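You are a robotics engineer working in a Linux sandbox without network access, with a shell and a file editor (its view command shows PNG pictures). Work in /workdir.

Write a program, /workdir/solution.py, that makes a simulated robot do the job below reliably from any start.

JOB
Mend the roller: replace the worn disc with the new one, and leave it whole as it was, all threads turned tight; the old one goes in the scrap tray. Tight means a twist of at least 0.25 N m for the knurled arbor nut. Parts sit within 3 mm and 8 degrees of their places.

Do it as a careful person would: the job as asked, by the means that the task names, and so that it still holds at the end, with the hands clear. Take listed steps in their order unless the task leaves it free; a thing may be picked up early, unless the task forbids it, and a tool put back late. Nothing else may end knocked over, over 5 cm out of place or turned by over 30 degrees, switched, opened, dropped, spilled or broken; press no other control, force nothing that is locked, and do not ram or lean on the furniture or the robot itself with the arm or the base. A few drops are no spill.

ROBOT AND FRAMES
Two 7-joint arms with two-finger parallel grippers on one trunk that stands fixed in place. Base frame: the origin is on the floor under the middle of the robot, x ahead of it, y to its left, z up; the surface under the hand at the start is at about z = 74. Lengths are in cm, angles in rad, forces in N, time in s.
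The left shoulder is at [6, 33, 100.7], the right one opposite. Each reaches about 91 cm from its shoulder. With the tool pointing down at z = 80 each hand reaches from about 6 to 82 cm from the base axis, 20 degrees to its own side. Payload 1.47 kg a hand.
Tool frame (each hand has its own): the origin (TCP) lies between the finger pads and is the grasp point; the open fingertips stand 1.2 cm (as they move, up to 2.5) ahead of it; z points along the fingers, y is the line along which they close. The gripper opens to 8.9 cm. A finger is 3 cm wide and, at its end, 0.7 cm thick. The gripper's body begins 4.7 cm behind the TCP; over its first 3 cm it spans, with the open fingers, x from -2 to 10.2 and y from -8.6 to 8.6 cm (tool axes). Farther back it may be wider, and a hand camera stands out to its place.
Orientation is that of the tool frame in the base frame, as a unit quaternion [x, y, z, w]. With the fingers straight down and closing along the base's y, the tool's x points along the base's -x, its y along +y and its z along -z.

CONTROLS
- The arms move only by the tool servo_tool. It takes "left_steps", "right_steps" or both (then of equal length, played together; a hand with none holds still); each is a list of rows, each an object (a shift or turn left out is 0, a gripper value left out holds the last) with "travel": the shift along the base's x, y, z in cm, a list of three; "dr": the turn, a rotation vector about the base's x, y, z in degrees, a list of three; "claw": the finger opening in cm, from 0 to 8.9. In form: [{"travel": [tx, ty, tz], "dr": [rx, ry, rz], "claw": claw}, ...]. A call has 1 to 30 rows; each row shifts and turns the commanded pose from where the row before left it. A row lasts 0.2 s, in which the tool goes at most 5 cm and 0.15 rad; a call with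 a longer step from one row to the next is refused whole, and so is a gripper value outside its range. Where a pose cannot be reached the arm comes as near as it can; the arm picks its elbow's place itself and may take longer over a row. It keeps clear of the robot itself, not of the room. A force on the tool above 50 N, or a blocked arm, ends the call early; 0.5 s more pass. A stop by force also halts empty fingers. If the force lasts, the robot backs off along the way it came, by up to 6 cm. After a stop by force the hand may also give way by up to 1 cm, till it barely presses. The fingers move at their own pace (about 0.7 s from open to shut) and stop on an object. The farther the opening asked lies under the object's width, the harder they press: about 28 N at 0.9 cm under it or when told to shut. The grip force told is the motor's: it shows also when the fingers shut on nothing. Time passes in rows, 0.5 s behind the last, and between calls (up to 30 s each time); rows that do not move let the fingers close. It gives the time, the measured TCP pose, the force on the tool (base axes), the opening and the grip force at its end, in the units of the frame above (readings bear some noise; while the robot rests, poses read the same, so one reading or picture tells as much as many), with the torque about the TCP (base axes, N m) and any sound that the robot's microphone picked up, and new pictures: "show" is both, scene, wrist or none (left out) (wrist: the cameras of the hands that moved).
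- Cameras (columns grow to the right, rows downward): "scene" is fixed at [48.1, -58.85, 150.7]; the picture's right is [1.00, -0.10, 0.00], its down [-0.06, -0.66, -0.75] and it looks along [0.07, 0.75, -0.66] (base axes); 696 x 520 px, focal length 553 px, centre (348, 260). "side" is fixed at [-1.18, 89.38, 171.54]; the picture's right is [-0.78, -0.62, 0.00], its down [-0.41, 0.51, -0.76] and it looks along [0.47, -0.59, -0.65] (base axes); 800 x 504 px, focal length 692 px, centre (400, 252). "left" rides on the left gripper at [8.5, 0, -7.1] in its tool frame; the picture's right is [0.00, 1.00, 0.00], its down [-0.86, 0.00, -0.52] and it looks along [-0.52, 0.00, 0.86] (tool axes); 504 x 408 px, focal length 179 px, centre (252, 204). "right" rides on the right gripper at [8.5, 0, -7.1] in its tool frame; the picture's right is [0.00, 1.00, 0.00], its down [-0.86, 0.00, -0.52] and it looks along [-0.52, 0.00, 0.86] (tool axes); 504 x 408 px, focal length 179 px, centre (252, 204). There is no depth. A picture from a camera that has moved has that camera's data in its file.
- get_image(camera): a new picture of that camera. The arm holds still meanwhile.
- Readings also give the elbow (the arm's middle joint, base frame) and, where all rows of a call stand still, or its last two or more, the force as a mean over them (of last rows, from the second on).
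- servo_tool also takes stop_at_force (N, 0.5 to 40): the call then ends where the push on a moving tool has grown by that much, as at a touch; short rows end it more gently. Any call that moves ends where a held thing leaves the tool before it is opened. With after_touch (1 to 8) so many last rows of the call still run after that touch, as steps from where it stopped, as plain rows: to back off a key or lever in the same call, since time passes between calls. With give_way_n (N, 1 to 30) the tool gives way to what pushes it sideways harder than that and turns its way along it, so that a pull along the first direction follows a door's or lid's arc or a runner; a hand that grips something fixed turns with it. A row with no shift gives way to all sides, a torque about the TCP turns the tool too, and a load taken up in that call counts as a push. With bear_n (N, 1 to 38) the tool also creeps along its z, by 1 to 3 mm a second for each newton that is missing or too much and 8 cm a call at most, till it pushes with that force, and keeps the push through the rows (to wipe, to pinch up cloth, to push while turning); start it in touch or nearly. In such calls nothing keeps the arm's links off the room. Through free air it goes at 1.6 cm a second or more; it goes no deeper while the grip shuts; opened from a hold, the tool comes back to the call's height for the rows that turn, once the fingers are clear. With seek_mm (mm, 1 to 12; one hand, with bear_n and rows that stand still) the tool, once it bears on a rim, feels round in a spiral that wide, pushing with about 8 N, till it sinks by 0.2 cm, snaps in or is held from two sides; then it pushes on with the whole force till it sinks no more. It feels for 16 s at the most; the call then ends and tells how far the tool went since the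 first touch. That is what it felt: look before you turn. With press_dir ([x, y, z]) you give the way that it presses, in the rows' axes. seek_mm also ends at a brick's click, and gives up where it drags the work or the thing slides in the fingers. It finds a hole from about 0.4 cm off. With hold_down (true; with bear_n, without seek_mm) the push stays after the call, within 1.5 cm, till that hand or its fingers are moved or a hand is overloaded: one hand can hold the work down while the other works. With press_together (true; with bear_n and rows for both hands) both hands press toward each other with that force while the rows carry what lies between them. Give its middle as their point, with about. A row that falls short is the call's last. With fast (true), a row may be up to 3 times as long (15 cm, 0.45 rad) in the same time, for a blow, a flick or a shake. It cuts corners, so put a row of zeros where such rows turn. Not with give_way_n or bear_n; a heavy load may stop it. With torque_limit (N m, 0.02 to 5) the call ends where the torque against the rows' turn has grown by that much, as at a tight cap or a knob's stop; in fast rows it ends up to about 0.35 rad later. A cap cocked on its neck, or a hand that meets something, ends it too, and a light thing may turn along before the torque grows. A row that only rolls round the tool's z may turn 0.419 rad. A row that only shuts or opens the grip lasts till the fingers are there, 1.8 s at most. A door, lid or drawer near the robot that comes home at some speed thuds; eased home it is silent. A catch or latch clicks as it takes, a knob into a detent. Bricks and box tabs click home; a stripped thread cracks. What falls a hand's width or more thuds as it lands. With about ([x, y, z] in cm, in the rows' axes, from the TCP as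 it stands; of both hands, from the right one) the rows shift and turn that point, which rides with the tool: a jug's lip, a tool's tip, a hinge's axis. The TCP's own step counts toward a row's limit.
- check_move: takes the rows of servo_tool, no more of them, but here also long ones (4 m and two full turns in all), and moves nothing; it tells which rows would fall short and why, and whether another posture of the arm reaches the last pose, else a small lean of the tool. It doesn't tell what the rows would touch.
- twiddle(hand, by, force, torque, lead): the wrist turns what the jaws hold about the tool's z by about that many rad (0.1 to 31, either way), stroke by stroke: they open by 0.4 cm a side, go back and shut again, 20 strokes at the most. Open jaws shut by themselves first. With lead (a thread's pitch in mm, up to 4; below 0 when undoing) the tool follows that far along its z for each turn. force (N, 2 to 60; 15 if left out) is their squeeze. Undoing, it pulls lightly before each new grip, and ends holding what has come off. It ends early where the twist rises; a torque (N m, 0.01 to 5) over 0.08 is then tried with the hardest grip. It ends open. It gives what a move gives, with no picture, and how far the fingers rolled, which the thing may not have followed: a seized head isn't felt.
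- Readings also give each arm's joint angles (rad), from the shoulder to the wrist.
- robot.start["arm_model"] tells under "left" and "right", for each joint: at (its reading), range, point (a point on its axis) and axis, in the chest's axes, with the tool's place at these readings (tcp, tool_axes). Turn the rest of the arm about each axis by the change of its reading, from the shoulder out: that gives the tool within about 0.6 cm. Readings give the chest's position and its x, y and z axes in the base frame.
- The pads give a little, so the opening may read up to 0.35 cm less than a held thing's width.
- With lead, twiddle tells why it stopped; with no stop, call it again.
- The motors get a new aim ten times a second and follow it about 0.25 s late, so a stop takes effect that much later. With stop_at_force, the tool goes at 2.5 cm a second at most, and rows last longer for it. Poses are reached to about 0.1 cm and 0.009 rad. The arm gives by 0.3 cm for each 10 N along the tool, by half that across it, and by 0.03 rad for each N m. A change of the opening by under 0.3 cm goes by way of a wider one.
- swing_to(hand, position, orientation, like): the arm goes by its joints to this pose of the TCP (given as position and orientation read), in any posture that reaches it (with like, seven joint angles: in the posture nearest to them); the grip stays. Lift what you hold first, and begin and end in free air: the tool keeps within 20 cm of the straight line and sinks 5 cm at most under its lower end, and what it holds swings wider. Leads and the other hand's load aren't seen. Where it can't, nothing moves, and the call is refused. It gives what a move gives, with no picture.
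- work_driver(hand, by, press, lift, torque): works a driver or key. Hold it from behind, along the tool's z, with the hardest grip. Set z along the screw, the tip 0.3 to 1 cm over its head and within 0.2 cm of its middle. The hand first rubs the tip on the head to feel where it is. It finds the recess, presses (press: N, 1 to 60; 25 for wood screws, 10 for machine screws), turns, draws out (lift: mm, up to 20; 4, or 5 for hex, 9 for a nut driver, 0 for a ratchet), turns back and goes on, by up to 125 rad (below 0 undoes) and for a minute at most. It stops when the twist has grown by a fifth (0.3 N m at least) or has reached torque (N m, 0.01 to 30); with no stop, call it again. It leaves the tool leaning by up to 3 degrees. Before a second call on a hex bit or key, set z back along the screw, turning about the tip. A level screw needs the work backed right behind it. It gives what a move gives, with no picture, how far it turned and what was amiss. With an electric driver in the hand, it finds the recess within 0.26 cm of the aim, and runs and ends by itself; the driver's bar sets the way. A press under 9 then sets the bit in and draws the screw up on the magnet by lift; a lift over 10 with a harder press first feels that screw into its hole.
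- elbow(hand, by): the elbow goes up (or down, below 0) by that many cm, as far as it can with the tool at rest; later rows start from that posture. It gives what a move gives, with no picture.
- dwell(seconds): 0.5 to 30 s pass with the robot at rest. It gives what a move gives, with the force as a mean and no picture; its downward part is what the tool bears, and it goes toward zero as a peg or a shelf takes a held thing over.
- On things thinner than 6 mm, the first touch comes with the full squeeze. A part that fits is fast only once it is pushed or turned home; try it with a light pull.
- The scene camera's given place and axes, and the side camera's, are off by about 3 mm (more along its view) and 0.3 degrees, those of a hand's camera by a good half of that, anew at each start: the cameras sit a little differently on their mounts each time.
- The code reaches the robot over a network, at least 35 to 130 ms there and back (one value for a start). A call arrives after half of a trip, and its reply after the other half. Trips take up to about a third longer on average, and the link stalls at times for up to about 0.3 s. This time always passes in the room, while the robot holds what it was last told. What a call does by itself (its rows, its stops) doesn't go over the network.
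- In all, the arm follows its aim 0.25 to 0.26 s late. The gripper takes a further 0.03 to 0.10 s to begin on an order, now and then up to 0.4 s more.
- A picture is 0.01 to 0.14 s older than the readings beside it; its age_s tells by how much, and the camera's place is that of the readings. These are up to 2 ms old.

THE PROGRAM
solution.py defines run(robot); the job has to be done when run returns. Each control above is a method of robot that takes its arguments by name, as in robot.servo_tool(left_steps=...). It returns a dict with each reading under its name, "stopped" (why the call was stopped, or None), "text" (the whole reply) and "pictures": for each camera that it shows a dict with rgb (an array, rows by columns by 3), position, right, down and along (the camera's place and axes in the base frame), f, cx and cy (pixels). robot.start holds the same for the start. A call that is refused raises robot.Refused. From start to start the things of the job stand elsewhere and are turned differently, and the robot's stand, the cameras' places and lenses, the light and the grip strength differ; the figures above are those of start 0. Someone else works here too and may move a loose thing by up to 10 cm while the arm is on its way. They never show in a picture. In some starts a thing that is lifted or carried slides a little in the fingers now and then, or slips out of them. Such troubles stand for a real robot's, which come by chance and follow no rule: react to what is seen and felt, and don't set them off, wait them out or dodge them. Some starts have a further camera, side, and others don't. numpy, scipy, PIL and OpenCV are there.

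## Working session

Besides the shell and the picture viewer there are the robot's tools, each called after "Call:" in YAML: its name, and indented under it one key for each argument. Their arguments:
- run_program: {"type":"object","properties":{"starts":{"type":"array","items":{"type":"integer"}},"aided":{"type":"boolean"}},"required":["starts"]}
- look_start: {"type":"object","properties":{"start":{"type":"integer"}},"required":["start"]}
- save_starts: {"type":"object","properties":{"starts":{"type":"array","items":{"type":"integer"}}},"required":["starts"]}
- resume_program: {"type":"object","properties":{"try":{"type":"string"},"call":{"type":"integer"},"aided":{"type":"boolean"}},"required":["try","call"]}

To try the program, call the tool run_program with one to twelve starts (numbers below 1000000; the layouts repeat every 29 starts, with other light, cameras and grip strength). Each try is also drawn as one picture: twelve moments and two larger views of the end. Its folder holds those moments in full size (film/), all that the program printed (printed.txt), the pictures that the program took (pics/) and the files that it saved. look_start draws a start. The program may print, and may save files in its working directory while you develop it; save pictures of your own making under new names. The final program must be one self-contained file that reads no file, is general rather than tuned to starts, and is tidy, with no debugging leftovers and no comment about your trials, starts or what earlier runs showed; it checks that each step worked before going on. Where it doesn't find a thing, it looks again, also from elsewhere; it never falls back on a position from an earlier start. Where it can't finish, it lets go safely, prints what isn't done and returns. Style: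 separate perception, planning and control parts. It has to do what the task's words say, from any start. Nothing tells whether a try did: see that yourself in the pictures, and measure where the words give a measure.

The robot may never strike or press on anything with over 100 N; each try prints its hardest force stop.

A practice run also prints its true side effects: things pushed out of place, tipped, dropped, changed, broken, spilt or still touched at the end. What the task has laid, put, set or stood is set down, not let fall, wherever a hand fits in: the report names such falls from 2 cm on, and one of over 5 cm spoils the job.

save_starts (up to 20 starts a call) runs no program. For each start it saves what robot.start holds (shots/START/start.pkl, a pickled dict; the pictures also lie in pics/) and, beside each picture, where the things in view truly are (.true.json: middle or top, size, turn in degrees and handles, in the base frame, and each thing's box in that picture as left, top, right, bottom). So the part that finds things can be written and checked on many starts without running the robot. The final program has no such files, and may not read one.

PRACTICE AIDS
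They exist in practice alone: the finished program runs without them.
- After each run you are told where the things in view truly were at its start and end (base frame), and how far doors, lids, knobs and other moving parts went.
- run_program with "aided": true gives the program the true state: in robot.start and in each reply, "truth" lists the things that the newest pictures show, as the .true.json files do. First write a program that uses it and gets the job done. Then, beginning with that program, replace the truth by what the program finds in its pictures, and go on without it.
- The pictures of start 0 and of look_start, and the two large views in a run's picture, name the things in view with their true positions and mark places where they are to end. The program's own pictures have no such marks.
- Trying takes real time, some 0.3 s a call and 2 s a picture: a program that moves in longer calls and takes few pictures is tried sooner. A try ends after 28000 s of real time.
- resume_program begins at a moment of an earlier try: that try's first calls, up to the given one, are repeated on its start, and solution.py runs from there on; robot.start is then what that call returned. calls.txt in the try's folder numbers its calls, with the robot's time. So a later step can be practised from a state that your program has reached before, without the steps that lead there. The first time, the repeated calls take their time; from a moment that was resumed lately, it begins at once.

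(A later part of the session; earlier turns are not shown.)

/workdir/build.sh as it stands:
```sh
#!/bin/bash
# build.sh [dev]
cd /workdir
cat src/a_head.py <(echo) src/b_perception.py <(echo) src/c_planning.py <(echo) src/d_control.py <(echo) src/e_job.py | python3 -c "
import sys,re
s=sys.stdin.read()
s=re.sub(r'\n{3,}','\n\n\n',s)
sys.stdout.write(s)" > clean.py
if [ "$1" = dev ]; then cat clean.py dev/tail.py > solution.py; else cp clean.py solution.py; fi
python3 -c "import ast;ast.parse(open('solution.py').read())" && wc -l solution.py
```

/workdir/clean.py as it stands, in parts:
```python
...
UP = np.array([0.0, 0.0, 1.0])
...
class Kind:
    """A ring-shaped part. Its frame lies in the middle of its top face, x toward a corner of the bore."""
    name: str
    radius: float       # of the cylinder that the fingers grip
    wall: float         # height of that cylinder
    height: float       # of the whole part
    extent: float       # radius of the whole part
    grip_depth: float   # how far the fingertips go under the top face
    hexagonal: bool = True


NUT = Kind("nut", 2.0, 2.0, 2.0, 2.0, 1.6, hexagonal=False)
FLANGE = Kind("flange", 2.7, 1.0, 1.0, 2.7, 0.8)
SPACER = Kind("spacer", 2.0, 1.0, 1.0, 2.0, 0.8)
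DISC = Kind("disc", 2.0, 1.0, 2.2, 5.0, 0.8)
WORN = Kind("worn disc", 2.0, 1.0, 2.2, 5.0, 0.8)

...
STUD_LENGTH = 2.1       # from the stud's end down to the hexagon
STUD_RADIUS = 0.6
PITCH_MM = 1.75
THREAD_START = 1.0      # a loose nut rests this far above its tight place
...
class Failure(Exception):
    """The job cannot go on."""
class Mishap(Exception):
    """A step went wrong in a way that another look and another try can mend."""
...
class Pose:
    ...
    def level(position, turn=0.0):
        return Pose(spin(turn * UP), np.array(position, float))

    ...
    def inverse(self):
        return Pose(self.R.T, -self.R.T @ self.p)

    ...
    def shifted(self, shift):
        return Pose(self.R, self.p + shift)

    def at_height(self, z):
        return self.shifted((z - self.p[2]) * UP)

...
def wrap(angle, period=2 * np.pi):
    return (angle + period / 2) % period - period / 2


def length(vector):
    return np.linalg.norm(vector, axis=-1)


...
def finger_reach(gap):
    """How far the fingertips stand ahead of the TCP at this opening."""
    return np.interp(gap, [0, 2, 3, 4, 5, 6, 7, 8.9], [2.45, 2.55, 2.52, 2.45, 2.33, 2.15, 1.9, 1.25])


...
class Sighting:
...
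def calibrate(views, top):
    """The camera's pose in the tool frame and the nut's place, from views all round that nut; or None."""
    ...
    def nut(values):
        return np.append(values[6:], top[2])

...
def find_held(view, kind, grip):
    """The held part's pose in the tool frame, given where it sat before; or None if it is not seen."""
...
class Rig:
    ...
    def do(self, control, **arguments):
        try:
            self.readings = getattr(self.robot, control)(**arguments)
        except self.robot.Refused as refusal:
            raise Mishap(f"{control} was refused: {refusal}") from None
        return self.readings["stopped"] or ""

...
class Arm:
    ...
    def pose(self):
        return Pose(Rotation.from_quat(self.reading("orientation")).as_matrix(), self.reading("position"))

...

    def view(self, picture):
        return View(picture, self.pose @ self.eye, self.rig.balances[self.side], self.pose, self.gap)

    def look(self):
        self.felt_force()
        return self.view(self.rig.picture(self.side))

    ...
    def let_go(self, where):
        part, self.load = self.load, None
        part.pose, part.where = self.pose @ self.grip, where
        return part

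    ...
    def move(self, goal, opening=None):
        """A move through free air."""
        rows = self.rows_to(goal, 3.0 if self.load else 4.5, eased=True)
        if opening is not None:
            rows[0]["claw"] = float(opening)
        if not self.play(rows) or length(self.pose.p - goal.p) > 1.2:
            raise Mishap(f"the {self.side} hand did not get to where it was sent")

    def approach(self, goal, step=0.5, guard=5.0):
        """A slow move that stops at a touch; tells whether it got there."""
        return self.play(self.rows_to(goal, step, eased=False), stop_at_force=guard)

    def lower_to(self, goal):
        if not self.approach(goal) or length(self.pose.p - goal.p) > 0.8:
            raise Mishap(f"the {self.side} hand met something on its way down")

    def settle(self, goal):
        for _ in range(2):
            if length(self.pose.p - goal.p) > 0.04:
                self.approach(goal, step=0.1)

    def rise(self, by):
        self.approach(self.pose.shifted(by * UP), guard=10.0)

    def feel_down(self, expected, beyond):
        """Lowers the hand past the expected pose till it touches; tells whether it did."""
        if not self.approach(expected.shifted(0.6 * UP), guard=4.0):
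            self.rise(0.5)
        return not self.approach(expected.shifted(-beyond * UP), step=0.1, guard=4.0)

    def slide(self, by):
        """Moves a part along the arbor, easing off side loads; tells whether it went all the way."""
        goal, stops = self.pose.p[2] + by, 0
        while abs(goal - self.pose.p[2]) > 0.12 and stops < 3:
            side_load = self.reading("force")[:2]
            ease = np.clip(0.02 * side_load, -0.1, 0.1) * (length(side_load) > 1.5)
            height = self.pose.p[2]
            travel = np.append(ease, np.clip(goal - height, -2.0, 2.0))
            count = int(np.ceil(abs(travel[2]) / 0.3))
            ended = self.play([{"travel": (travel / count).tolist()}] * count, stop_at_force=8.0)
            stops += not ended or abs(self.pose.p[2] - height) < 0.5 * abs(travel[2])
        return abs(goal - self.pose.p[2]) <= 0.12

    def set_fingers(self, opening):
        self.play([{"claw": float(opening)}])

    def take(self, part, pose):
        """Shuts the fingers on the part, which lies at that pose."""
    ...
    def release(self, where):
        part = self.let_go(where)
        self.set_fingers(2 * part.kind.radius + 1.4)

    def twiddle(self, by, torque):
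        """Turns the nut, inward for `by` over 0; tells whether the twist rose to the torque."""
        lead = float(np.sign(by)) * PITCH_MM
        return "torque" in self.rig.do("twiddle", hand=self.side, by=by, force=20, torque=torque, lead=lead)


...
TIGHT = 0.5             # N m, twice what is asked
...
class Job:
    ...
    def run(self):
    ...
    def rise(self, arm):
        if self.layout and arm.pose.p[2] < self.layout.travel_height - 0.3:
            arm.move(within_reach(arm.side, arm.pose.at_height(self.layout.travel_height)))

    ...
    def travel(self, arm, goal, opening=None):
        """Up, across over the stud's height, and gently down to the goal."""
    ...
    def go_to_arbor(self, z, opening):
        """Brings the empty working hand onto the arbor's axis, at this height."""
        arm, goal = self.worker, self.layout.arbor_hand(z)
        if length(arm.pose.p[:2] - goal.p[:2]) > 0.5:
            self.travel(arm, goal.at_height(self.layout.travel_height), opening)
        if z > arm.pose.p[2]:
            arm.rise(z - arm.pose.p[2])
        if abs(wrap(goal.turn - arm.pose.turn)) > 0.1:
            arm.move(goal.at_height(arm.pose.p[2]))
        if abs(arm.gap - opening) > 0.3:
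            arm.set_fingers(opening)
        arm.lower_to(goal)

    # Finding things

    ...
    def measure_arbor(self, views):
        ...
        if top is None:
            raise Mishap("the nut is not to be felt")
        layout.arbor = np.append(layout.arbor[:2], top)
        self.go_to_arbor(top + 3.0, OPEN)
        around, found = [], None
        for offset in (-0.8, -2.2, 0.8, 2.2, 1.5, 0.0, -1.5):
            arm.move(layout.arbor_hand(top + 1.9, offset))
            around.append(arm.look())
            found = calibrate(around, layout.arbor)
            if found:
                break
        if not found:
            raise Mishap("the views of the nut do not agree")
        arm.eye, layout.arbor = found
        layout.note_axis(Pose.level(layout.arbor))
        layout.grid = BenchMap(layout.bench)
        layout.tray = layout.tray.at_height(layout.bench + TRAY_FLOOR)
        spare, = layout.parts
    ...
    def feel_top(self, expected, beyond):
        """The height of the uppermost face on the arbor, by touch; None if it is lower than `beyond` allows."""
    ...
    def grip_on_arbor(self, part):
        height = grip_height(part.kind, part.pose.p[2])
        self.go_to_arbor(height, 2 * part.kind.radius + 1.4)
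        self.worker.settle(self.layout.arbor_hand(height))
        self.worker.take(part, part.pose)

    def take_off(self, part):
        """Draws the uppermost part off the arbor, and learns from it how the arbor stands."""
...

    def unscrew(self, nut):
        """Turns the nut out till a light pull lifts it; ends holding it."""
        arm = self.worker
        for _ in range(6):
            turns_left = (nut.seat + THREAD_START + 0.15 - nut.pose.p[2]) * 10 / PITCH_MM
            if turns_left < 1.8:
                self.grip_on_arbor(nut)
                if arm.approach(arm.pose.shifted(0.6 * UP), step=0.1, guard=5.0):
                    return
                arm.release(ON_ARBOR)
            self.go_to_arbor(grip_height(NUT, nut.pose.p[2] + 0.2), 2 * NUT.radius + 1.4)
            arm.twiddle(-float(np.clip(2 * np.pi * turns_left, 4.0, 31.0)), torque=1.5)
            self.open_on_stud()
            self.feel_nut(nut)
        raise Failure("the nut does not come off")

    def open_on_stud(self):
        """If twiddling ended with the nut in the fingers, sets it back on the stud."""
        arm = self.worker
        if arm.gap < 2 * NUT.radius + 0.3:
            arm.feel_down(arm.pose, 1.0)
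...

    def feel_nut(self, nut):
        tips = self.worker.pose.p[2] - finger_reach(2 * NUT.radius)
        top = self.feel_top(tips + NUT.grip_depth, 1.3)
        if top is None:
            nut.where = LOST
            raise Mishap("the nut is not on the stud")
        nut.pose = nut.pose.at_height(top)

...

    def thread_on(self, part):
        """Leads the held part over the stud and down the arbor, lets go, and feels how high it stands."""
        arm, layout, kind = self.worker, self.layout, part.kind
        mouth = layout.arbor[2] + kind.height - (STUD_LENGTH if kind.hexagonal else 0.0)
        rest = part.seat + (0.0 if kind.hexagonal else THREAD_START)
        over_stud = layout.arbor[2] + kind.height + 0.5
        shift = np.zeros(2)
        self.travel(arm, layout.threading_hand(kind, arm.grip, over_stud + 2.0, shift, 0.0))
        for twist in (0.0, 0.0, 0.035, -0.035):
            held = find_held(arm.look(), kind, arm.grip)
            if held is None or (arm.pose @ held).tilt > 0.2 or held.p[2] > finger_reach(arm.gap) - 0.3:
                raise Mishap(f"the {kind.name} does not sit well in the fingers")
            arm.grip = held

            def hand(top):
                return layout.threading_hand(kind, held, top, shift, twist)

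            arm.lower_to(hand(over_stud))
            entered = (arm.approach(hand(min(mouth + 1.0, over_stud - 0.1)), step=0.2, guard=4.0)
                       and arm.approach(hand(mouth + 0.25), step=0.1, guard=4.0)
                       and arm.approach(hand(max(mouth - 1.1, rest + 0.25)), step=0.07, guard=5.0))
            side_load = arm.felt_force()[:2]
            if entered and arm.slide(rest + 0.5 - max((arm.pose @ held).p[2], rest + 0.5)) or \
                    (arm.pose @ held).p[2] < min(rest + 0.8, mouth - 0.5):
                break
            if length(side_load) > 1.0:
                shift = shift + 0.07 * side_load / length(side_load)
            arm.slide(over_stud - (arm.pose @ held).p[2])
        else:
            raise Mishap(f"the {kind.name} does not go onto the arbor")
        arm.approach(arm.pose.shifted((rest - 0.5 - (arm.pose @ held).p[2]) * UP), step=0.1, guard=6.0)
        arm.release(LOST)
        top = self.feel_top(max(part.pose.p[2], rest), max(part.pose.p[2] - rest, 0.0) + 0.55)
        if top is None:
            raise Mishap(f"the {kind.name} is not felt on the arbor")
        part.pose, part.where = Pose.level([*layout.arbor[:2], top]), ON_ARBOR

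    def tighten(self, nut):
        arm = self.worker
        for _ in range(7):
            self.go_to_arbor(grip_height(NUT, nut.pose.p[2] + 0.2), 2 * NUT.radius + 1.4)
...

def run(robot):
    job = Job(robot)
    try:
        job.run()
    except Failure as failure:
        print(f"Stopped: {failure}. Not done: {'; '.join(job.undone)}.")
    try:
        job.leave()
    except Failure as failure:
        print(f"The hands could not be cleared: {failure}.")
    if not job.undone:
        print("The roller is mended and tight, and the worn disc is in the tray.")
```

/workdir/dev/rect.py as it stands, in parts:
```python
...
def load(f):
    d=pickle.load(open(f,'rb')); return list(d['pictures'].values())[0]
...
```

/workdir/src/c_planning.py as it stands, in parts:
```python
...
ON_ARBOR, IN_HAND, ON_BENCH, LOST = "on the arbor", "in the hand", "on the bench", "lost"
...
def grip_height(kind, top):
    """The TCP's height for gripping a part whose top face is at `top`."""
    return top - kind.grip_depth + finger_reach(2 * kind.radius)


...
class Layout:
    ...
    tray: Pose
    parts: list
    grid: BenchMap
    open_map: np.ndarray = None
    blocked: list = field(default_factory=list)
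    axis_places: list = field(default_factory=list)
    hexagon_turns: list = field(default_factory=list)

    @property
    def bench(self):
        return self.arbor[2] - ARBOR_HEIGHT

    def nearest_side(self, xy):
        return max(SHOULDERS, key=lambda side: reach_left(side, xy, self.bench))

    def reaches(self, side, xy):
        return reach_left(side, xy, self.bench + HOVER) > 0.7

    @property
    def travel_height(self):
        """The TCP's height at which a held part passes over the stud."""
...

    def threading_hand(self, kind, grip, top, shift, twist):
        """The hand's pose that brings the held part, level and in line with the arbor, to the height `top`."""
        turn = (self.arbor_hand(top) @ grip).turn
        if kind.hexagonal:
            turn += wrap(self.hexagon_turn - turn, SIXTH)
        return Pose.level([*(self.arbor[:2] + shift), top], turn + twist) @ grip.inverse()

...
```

```bash
cd /workdir; python3 - <<'EOF'
import re
def sub(path, old, new):
    s=open(path).read()
    assert s.count(old)==1, (path, old[:60], s.count(old))
    open(path,'w').write(s.replace(old,new))
D='src/d_control.py'; J='src/e_job.py'; B='src/b_perception.py'
sub(D,'''        for _ in range(2):
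            if length(self.pose.p - goal.p) > 0.04:
                self.approach(goal, step=0.1)
''','''        for _ in range(2):
            if length((self.pose.p - goal.p)[:2]) > 0.08:
                self.approach(goal, step=0.05)
''')
sub(D,'''        if not self.approach(expected.shifted(0.6 * UP), guard=4.0):
            self.rise(0.5)
''','''        if self.pose.p[2] > expected.p[2] + 1.0 and not self.approach(expected.shifted(0.6 * UP), guard=4.0):
            self.rise(0.5)
''')
sub(D,'''        while abs(goal - self.pose.p[2]) > 0.12 and stops < 3:''','''        while np.sign(by) * (goal - self.pose.p[2]) > 0.12 and stops < 3:''')
sub(D,'''        return abs(goal - self.pose.p[2]) <= 0.12
''','''        return stops < 3
''')
sub(D,'''    def twiddle(self, by, torque):
        """Turns the nut, inward for `by` over 0; tells whether the twist rose to the torque."""
        lead = float(np.sign(by)) * PITCH_MM
        return "torque" in self.rig.do("twiddle", hand=self.side, by=by, force=20, torque=torque, lead=lead)
''','''    def twiddle(self, rise, torque):
        """Turns the nut up or down its thread by that height, or till it stops; tells if the torque was reached."""
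        way, goal = -float(np.sign(rise)), self.pose.p[2] + rise
        for _ in range(4):
            by = way * np.clip(abs(goal - self.pose.p[2]) / PITCH * 2 * np.pi, 4.0, 31.0)
            stopped = self.rig.do("twiddle", hand=self.side, by=float(by), force=20, torque=torque,
                                  lead=way * 10 * PITCH)
            if stopped or way * (self.pose.p[2] - goal) < 0.1:
                break
        return "torque" in stopped
''')
sub('src/a_head.py','PITCH_MM = 1.75','PITCH = 0.175')
sub(J,'''        if abs(wrap(goal.turn - arm.pose.turn)) > 0.1:
            arm.move(goal.at_height(arm.pose.p[2]))
        if abs(arm.gap - opening) > 0.3:
            arm.set_fingers(opening)
        arm.lower_to(goal)
''','''        if abs(wrap(goal.turn - arm.pose.turn)) > 0.1:
            arm.move(goal.at_height(arm.pose.p[2]))
        if abs(arm.gap - opening) > 0.3:
            arm.set_fingers(opening)
        if length(arm.pose.p - goal.p) > 0.2:
            arm.lower_to(goal)
''')
sub(J,'''            found = calibrate(around, layout.arbor)
''','''            found = len(around) >= 4 and calibrate(around, layout.arbor)
''')
s=open(J).read()
a=s.index('    def unscrew(self, nut):'); b=s.index('    def feel_nut(self, nut):')
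s=s[:a]+'''    def unscrew(self, nut):
        """Turns the nut out till a light pull lifts it; ends holding it."""
        arm = self.worker
        for _ in range(5):
            thread_left = nut.seat + THREAD_START - nut.pose.p[2]
            if thread_left < 0.2:
                self.grip_on_arbor(nut)
                if arm.approach(arm.pose.shifted(0.6 * UP), step=0.1, guard=8.0):
                    return
                arm.release(ON_ARBOR)
            self.go_to_arbor(grip_height(NUT, nut.pose.p[2] + 0.1), NUT.opening)
            grip = arm.pose.inverse() @ nut.pose
            arm.twiddle(max(thread_left, 0.0) + 0.25, torque=1.5)
            if arm.gap < 2 * NUT.radius + 0.3:
                arm.take(nut, arm.pose @ grip)
                return
            self.feel_nut(nut)
        raise Failure("the nut does not come off")

'''+s[b:]
a=s.index('    def thread_on(self, part):'); b=s.index('def run(robot):')
s=s[:a]+'''    def thread_on(self, part):
        """Leads the held part over the stud and down the arbor, lets go, and feels how high it stands."""
        arm, layout, kind = self.worker, self.layout, part.kind
        rest = part.seat + (0.0 if kind.hexagonal else THREAD_START)
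        over_stud = layout.arbor[2] + kind.height + 0.5
        self.travel(arm, layout.threading_hand(kind, arm.grip, over_stud + 2.0, 0.0))
        for twist in (0.0, 0.0, 0.035, -0.035):
            self.check_grip(arm)
            if self.enter(part, rest, twist):
                break
            arm.slide(over_stud - arm.load_pose.p[2])
        else:
            raise Mishap(f"the {kind.name} does not go onto the arbor")
        arm.approach(arm.pose.shifted((rest - 0.5 - arm.load_pose.p[2]) * UP), step=0.1, guard=6.0)
        arm.release(LOST)
        top = self.feel_top(max(part.pose.p[2], rest), max(part.pose.p[2] - rest, 0.0) + 0.55)
        if top is None:
            raise Mishap(f"the {kind.name} is not felt on the arbor")
        part.pose, part.where = Pose.level([*layout.arbor[:2], top]), ON_ARBOR

    @staticmethod
    def check_grip(arm):
        held = find_held(arm.look(), arm.load.kind, arm.grip)
        if held is None or (arm.pose @ held).tilt > 0.2 or held.p[2] > finger_reach(arm.gap) - 0.3:
            raise Mishap(f"the {arm.load.kind.name} does not sit well in the fingers")
        arm.grip = held

    def enter(self, part, rest, twist):
        """Lowers the held part onto the arbor to just over the height `rest`; tells whether it got there."""
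        arm, layout, kind = self.worker, self.layout, part.kind
        mouth = layout.arbor[2] + kind.height - (STUD_LENGTH if kind.hexagonal else 0.0)

        def hand(top):
            return layout.threading_hand(kind, arm.grip, top, twist)

        if not arm.approach(hand(mouth + 1.0), step=0.3, guard=4.0):
            return False
        if not arm.approach(hand(mouth + 0.2), step=0.1, guard=4.0):
            return False
        arm.slide(max(mouth - 1.2, rest + 0.2) - arm.load_pose.p[2], step=0.08)
        if arm.load_pose.p[2] < mouth - 0.9:
            arm.slide(min(rest + 0.4 - arm.load_pose.p[2], 0.0))
        return arm.load_pose.p[2] < rest + (0.55 if arm.load_pose.p[2] < mouth - 0.9 else 0.35)

    def tighten(self, nut):
        arm = self.worker
        for _ in range(4):
            self.go_to_arbor(grip_height(NUT, nut.pose.p[2] + 0.25), NUT.opening)
            tight = arm.twiddle(nut.seat - 0.35 - nut.pose.p[2], torque=TIGHT)
            self.feel_nut(nut)
            if tight and nut.pose.p[2] < nut.seat + 0.15:
                return
            if tight:
                self.take_off(nut)
                raise Mishap("the nut bound before it was down")
        raise Failure("the nut does not get tight")


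'''+s[b:]
s=s.replace('2 * part.kind.radius + 1.4','part.kind.opening')
open(J,'w').write(s)
sub(D,'''    def slide(self, by):''','''    def slide(self, by, step=0.3):''')
sub(D,'''abs(travel[2]) / 0.3))''','''abs(travel[2]) / step))''')
sub(D,'''self.set_fingers(2 * part.kind.radius + 1.4)''','''self.set_fingers(part.kind.opening)''')
sub(D,'''    def view(self, picture):''','''    @property
    def load_pose(self):
        return self.pose @ self.grip

    def view(self, picture):''')
sub(D,'''part.pose, part.where = self.pose @ self.grip, where''','''part.pose, part.where = self.load_pose, where''')
sub('src/a_head.py','''    hexagonal: bool = True

''','''    hexagonal: bool = True

    @property
    def opening(self):
        """The gap at which the fingers stand clear of the part."""
        return 2 * self.radius + 1.4

''')
sub('src/c_planning.py','def threading_hand(self, kind, grip, top, shift, twist):','def threading_hand(self, kind, grip, top, twist):')
sub('src/c_planning.py','Pose.level([*(self.arbor[:2] + shift), top], turn + twist)','Pose.level([*self.arbor[:2], top], turn + twist)')
EOF
./build.sh dev; python3 -m pyflakes clean.py 2>/dev/null; grep -n "PITCH" clean.py
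```

```text
1424 solution.py
49:PITCH = 0.175
872:            by = way * np.clip(abs(goal - self.pose.p[2]) / PITCH * 2 * np.pi, 4.0, 31.0)
874:                                  lead=way * 10 * PITCH)
```

```bash
cd /workdir; python3 - <<'EOF'
J='src/e_job.py'
s=open(J).read()
old=s[s.index('        arm.slide(max(mouth - 1.2, rest + 0.2)'):s.index('    def tighten')]
s=s.replace(old,'''        if arm.slide(max(mouth - 1.2, rest + 0.2) - arm.load_pose.p[2], step=0.08):
            arm.slide(min(rest + 0.4 - arm.load_pose.p[2], 0.0))
        return arm.load_pose.p[2] < rest + 0.55

''')
open(J,'w').write(s)
EOF
./build.sh dev
```

```text
1423 solution.py
```

Call:
run_program:
  starts: [3,6,23,1]
  aided: true

```text
start 3: the program ran to its end; ended at 899 s after 322 calls; force stops 0; side effects: none; picture: runs/014_start3/film.png
truly, at the start (base frame, cm): disc middle [51.5, -27.0, 79.3], turned -90.0 degrees; disc middle [51.5, -27.0, 82.5], turned -90.0 degrees; disc middle [57.4, -7.4, 75.1], turned -25.0 degrees; disc middle [51.5, -27.0, 88.9], turned -90.0 degrees; roller flange middle [51.5, -27.0, 90.5], turned -90.0 degrees; knurled arbor nut middle [51.5, -27.0, 92.0], turned -90.0 degrees; worn disc middle [51.5, -27.0, 85.7], turned -90.0 degrees; scrap top [66.9, -44.5, 74.4], turned -90.0 degrees
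truly, at the end (base frame, cm): disc middle [51.5, -27.0, 79.3], turned -90.0 degrees; disc middle [51.5, -27.0, 82.5], turned -90.0 degrees; spacer middle [51.5, -27.0, 84.1], turned -90.0 degrees; disc middle [51.5, -27.0, 85.7], turned -30.0 degrees; spacer middle [51.5, -27.0, 87.3], turned -89.0 degrees; disc middle [51.5, -27.0, 88.9], turned -90.0 degrees; roller flange middle [51.5, -27.0, 90.5], turned -90.0 degrees; knurled arbor nut middle [51.5, -27.0, 91.9], turned -159.0 degrees; worn disc middle [67.7, -44.4, 75.5], turned -109.0 degrees; scrap top [66.9, -44.5, 74.4], turned -90.0 degrees
The roller is mended and tight, and the worn disc is in the tray.

start 6: the program ran to its end; ended at 993 s after 335 calls; force stops 0; side effects: none; picture: runs/014_start6/film.png
truly, at the start (base frame, cm): disc middle [56.5, 8.0, 79.3], turned -90.0 degrees; disc middle [56.5, 8.0, 82.5], turned -90.0 degrees; disc middle [55.7, 33.9, 75.1], turned -157.0 degrees; disc middle [56.5, 8.0, 88.9], turned -90.0 degrees; roller flange middle [56.5, 8.0, 90.5], turned -90.0 degrees; knurled arbor nut middle [56.5, 8.0, 92.0], turned -90.0 degrees; worn disc middle [56.5, 8.0, 85.7], turned -90.0 degrees; scrap top [73.3, -14.4, 74.4], turned -69.0 degrees
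truly, at the end (base frame, cm): disc middle [56.5, 8.0, 79.3], turned -90.0 degrees; disc middle [56.5, 8.0, 82.5], turned -90.0 degrees; spacer middle [56.5, 8.0, 84.1], turned -90.0 degrees; disc middle [56.5, 8.0, 85.7], turned 150.0 degrees; spacer middle [56.5, 8.0, 87.3], turned -90.0 degrees; disc middle [56.5, 8.0, 88.9], turned -91.0 degrees; roller flange middle [56.5, 8.0, 90.5], turned -91.0 degrees; knurled arbor nut middle [56.5, 8.0, 92.0], turned 56.0 degrees; worn disc middle [73.5, -14.3, 75.5], turned -62.0 degrees; scrap top [73.3, -14.4, 74.4], turned -69.0 degrees
The roller is mended and tight, and the worn disc is in the tray.

start 23: the program ran to its end; ended at 925 s after 311 calls; force stops 0; side effects: none; picture: runs/014_start23/film.png
truly, at the start (base frame, cm): disc middle [71.5, 13.0, 79.3], turned -90.0 degrees; disc middle [71.5, 13.0, 82.5], turned -90.0 degrees; disc middle [69.0, 29.9, 75.1], turned 24.0 degrees; disc middle [71.5, 13.0, 88.9], turned -90.0 degrees; roller flange middle [71.5, 13.0, 90.5], turned -90.0 degrees; knurled arbor nut middle [71.5, 13.0, 92.0], turned -90.0 degrees; worn disc middle [71.5, 13.0, 85.7], turned -90.0 degrees; scrap top [61.9, -9.1, 74.4], turned -63.0 degrees
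truly, at the end (base frame, cm): disc middle [71.5, 13.0, 79.3], turned -90.0 degrees; disc middle [71.5, 13.0, 82.5], turned -90.0 degrees; disc middle [71.5, 13.0, 85.7], turned 29.0 degrees; disc middle [71.5, 13.0, 88.9], turned -90.0 degrees; roller flange middle [71.5, 13.0, 90.5], turned -91.0 degrees; knurled arbor nut middle [71.5, 13.0, 92.0], turned 114.0 degrees; worn disc middle [62.1, -9.1, 75.5], turned -110.0 degrees; scrap top [61.9, -9.1, 74.4], turned -63.0 degrees
The roller is mended and tight, and the worn disc is in the tray.

start 1: the program ran to its end; ended at 906 s after 300 calls; force stops 0; side effects: none; picture: runs/014_start1/film.png
truly, at the start (base frame, cm): disc middle [66.5, 28.0, 79.3], turned -90.0 degrees; disc middle [66.5, 28.0, 82.5], turned -90.0 degrees; disc middle [54.5, 56.0, 75.1], turned 149.0 degrees; disc middle [66.5, 28.0, 88.9], turned -90.0 degrees; roller flange middle [66.5, 28.0, 90.5], turned -90.0 degrees; knurled arbor nut middle [66.5, 28.0, 92.0], turned -90.0 degrees; worn disc middle [66.5, 28.0, 85.7], turned -90.0 degrees; scrap top [72.5, 4.3, 74.4], turned -75.0 degrees
truly, at the end (base frame, cm): disc middle [66.5, 28.0, 79.3], turned -90.0 degrees; disc middle [66.5, 28.0, 82.5], turned -90.0 degrees; disc middle [66.5, 28.0, 85.7], turned 91.0 degrees; disc middle [66.5, 28.1, 88.9], turned -90.0 degrees; roller flange middle [66.5, 28.0, 90.5], turned -88.0 degrees; knurled arbor nut middle [66.5, 28.0, 92.0], turned 75.0 degrees; worn disc middle [71.3, 4.6, 75.5], turned -109.0 degrees; scrap top [72.5, 4.3, 74.4], turned -75.0 degrees
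The roller is mended and tight, and the worn disc is in the tray.
```

```bash
cd /workdir; for s in 3 6 23 1; do echo == $s; tail -1 runs/014_start$s/log.txt; grep -c STOP runs/014_start$s/log.txt; grep "PRINT\|twiddle\|heard" runs/014_start$s/log.txt | cut -c1-230; done
```

```text
== 3
real s 1129
26
#29 t124 r twiddle -31.0 g- -> p[51.4, -26.98, 94.34] h157.9 lean[-0.4, 0.1] F[0.8, 0.5, -1.0] gap6.02 q7 -2.6  fingers rolled: -15.184 | strokes: 6
#30 t199 r twiddle -28.7 g- -> p[51.55, -26.95, 94.78] h158.1 lean[0.2, -0.6] F[-0.5, -0.8, -1.3] gap5.96 q7 -2.6  fingers rolled: -15.708 | strokes: 6
#31 t243 r twiddle -12.9 g- -> p[51.51, -27.02, 95.52] h157.9 lean[0.3, -0.1] F[0.8, -0.3, -1.5] gap3.80 q7 -2.6 STOP it has come off its thread and is still held fingers rolled: -9.425 | strokes: 4
#314 t793 r twiddle 31.0 g- -> p[51.52, -27.01, 94.46] h-142.6 lean[0.4, 0.6] F[-0.5, 0.2, -0.5] gap5.73 q7 2.6  fingers rolled: 18.326 | strokes: 7
#315 t854 r twiddle 30.5 g- -> p[51.46, -26.98, 94.1] h-142.5 lean[1.0, -0.5] F[-0.7, 0.1, -1.1] gap5.73 q7 2.6  fingers rolled: 15.708 | strokes: 6
#316 t889 r twiddle 17.6 g- -> p[51.53, -26.97, 94.0] h9.3 lean[1.4, -0.3] F[0.1, -0.2, -0.5] gap5.73 q7 -0.0 STOP the twist at the wrist rose to the torque asked for fingers rolled: 4.52 | strokes: 4
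PRINT The roller is mended and tight, and the worn disc is in the tray.
== 6
real s 1205
20
#28 t127 l twiddle -31.0 g- -> p[56.52, 8.02, 94.24] h154.2 lean[-0.2, -0.2] F[0.4, 0.2, 0.6] gap5.97 q7 3.0  fingers rolled: -15.882 | strokes: 6
#29 t200 l twiddle -30.5 g- -> p[56.47, 8.03, 94.68] h134.6 lean[1.0, -0.0] F[0.1, -0.3, 0.7] gap5.88 q7 2.8  fingers rolled: -15.359 | strokes: 6
#30 t270 l twiddle -14.7 g- -> p[56.49, 8.08, 95.02] h23.2 lean[0.9, -0.0] F[-0.1, -1.0, 0.2] gap5.82 q7 0.9  fingers rolled: -10.612 | strokes: 6
#327 t886 l twiddle 31.0 g- -> p[56.43, 8.08, 94.52] h148.9 lean[0.1, -0.8] F[1.3, -0.4, -0.6] gap6.02 q7 -3.1  fingers rolled: 19.024 | strokes: 7
#328 t946 l twiddle 30.5 g- -> p[56.49, 7.99, 94.16] h168.4 lean[0.0, 0.5] F[0.0, -0.2, -1.1] gap5.99 q7 -2.7  fingers rolled: 15.359 | strokes: 6
#329 t981 l twiddle 17.6 g- -> p[56.52, 8.0, 94.08] h-28.8 lean[0.3, 0.4] F[0.0, 0.2, 0.4] gap5.92 q7 0.0 STOP the twist at the wrist rose to the torque asked for fingers rolled: 4.084 | strokes: 4
PRINT The roller is mended and tight, and the worn disc is in the tray.
== 23
real s 1137
23
#30 t126 l twiddle -31.0 g- -> p[71.45, 12.94, 94.44] h152.9 lean[0.2, -0.2] F[-0.4, 0.3, 0.1] gap5.77 q7 2.8  fingers rolled: -15.533 | strokes: 6
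#31 t200 l twiddle -28.4 g- -> p[71.48, 13.01, 94.92] h143.0 lean[0.1, 0.8] F[0.2, 0.8, 0.3] gap5.77 q7 2.7  fingers rolled: -15.533 | strokes: 6
#32 t264 l twiddle -11.1 g- -> p[71.53, 12.92, 95.23] h60.9 lean[0.1, 1.0] F[0.8, -0.3, 0.0] gap5.77 q7 1.3  fingers rolled: -11.135 | strokes: 5
#302 t814 l twiddle 31.0 g- -> p[71.43, 13.06, 94.77] h-177.3 lean[0.1, 0.0] F[0.8, 0.5, -0.1] gap5.89 q7 -2.7  fingers rolled: 18.5 | strokes: 7
#303 t874 l twiddle 31.0 g- -> p[71.46, 13.01, 94.37] h-178.2 lean[-0.9, -0.2] F[-0.6, 0.2, 0.3] gap5.76 q7 -2.7  fingers rolled: 15.708 | strokes: 6
#304 t910 l twiddle 23.7 g- -> p[71.52, 12.97, 94.31] h-35.3 lean[-0.1, 0.3] F[-0.2, -1.1, -0.5] gap5.76 q7 -0.3 STOP the twist at the wrist rose to the torque asked for fingers rolled: 4.555 | strokes: 4
PRINT The roller is mended and tight, and the worn disc is in the tray.
== 1
real s 1103
19
#30 t127 l twiddle -31.0 g- -> p[66.49, 28.05, 94.45] h144.5 lean[-0.2, -0.5] F[-0.1, -0.5, 0.6] gap6.02 q7 2.5  fingers rolled: -15.184 | strokes: 6
#31 t203 l twiddle -25.5 g- -> p[66.5, 28.05, 94.82] h155.0 lean[-0.0, -0.2] F[0.1, 0.1, 0.4] gap6.02 q7 2.7  fingers rolled: -15.882 | strokes: 6
#32 t273 l twiddle -12.2 g- -> p[66.49, 28.01, 95.14] h91.1 lean[0.2, -0.6] F[-0.8, -1.3, -0.4] gap5.95 q7 1.6  fingers rolled: -10.769 | strokes: 6
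#291 t785 l twiddle 31.0 g- -> p[66.49, 27.99, 94.67] h-175.1 lean[-0.1, 0.7] F[1.3, 0.2, -0.7] gap5.98 q7 -2.8  fingers rolled: 18.675 | strokes: 7
#292 t847 l twiddle 31.0 g- -> p[66.52, 28.02, 94.23] h-175.3 lean[0.1, 0.8] F[0.1, -0.6, -0.1] gap5.96 q7 -2.8  fingers rolled: 15.708 | strokes: 6
#293 t893 l twiddle 16.9 g- -> p[66.56, 27.98, 94.12] h-34.3 lean[-0.1, 0.5] F[-0.4, 0.0, 0.5] gap5.82 q7 -0.5 STOP the twist at the wrist rose to the torque asked for fingers rolled: 4.451 | strokes: 5
PRINT The roller is mended and tight, and the worn disc is in the tray.
```

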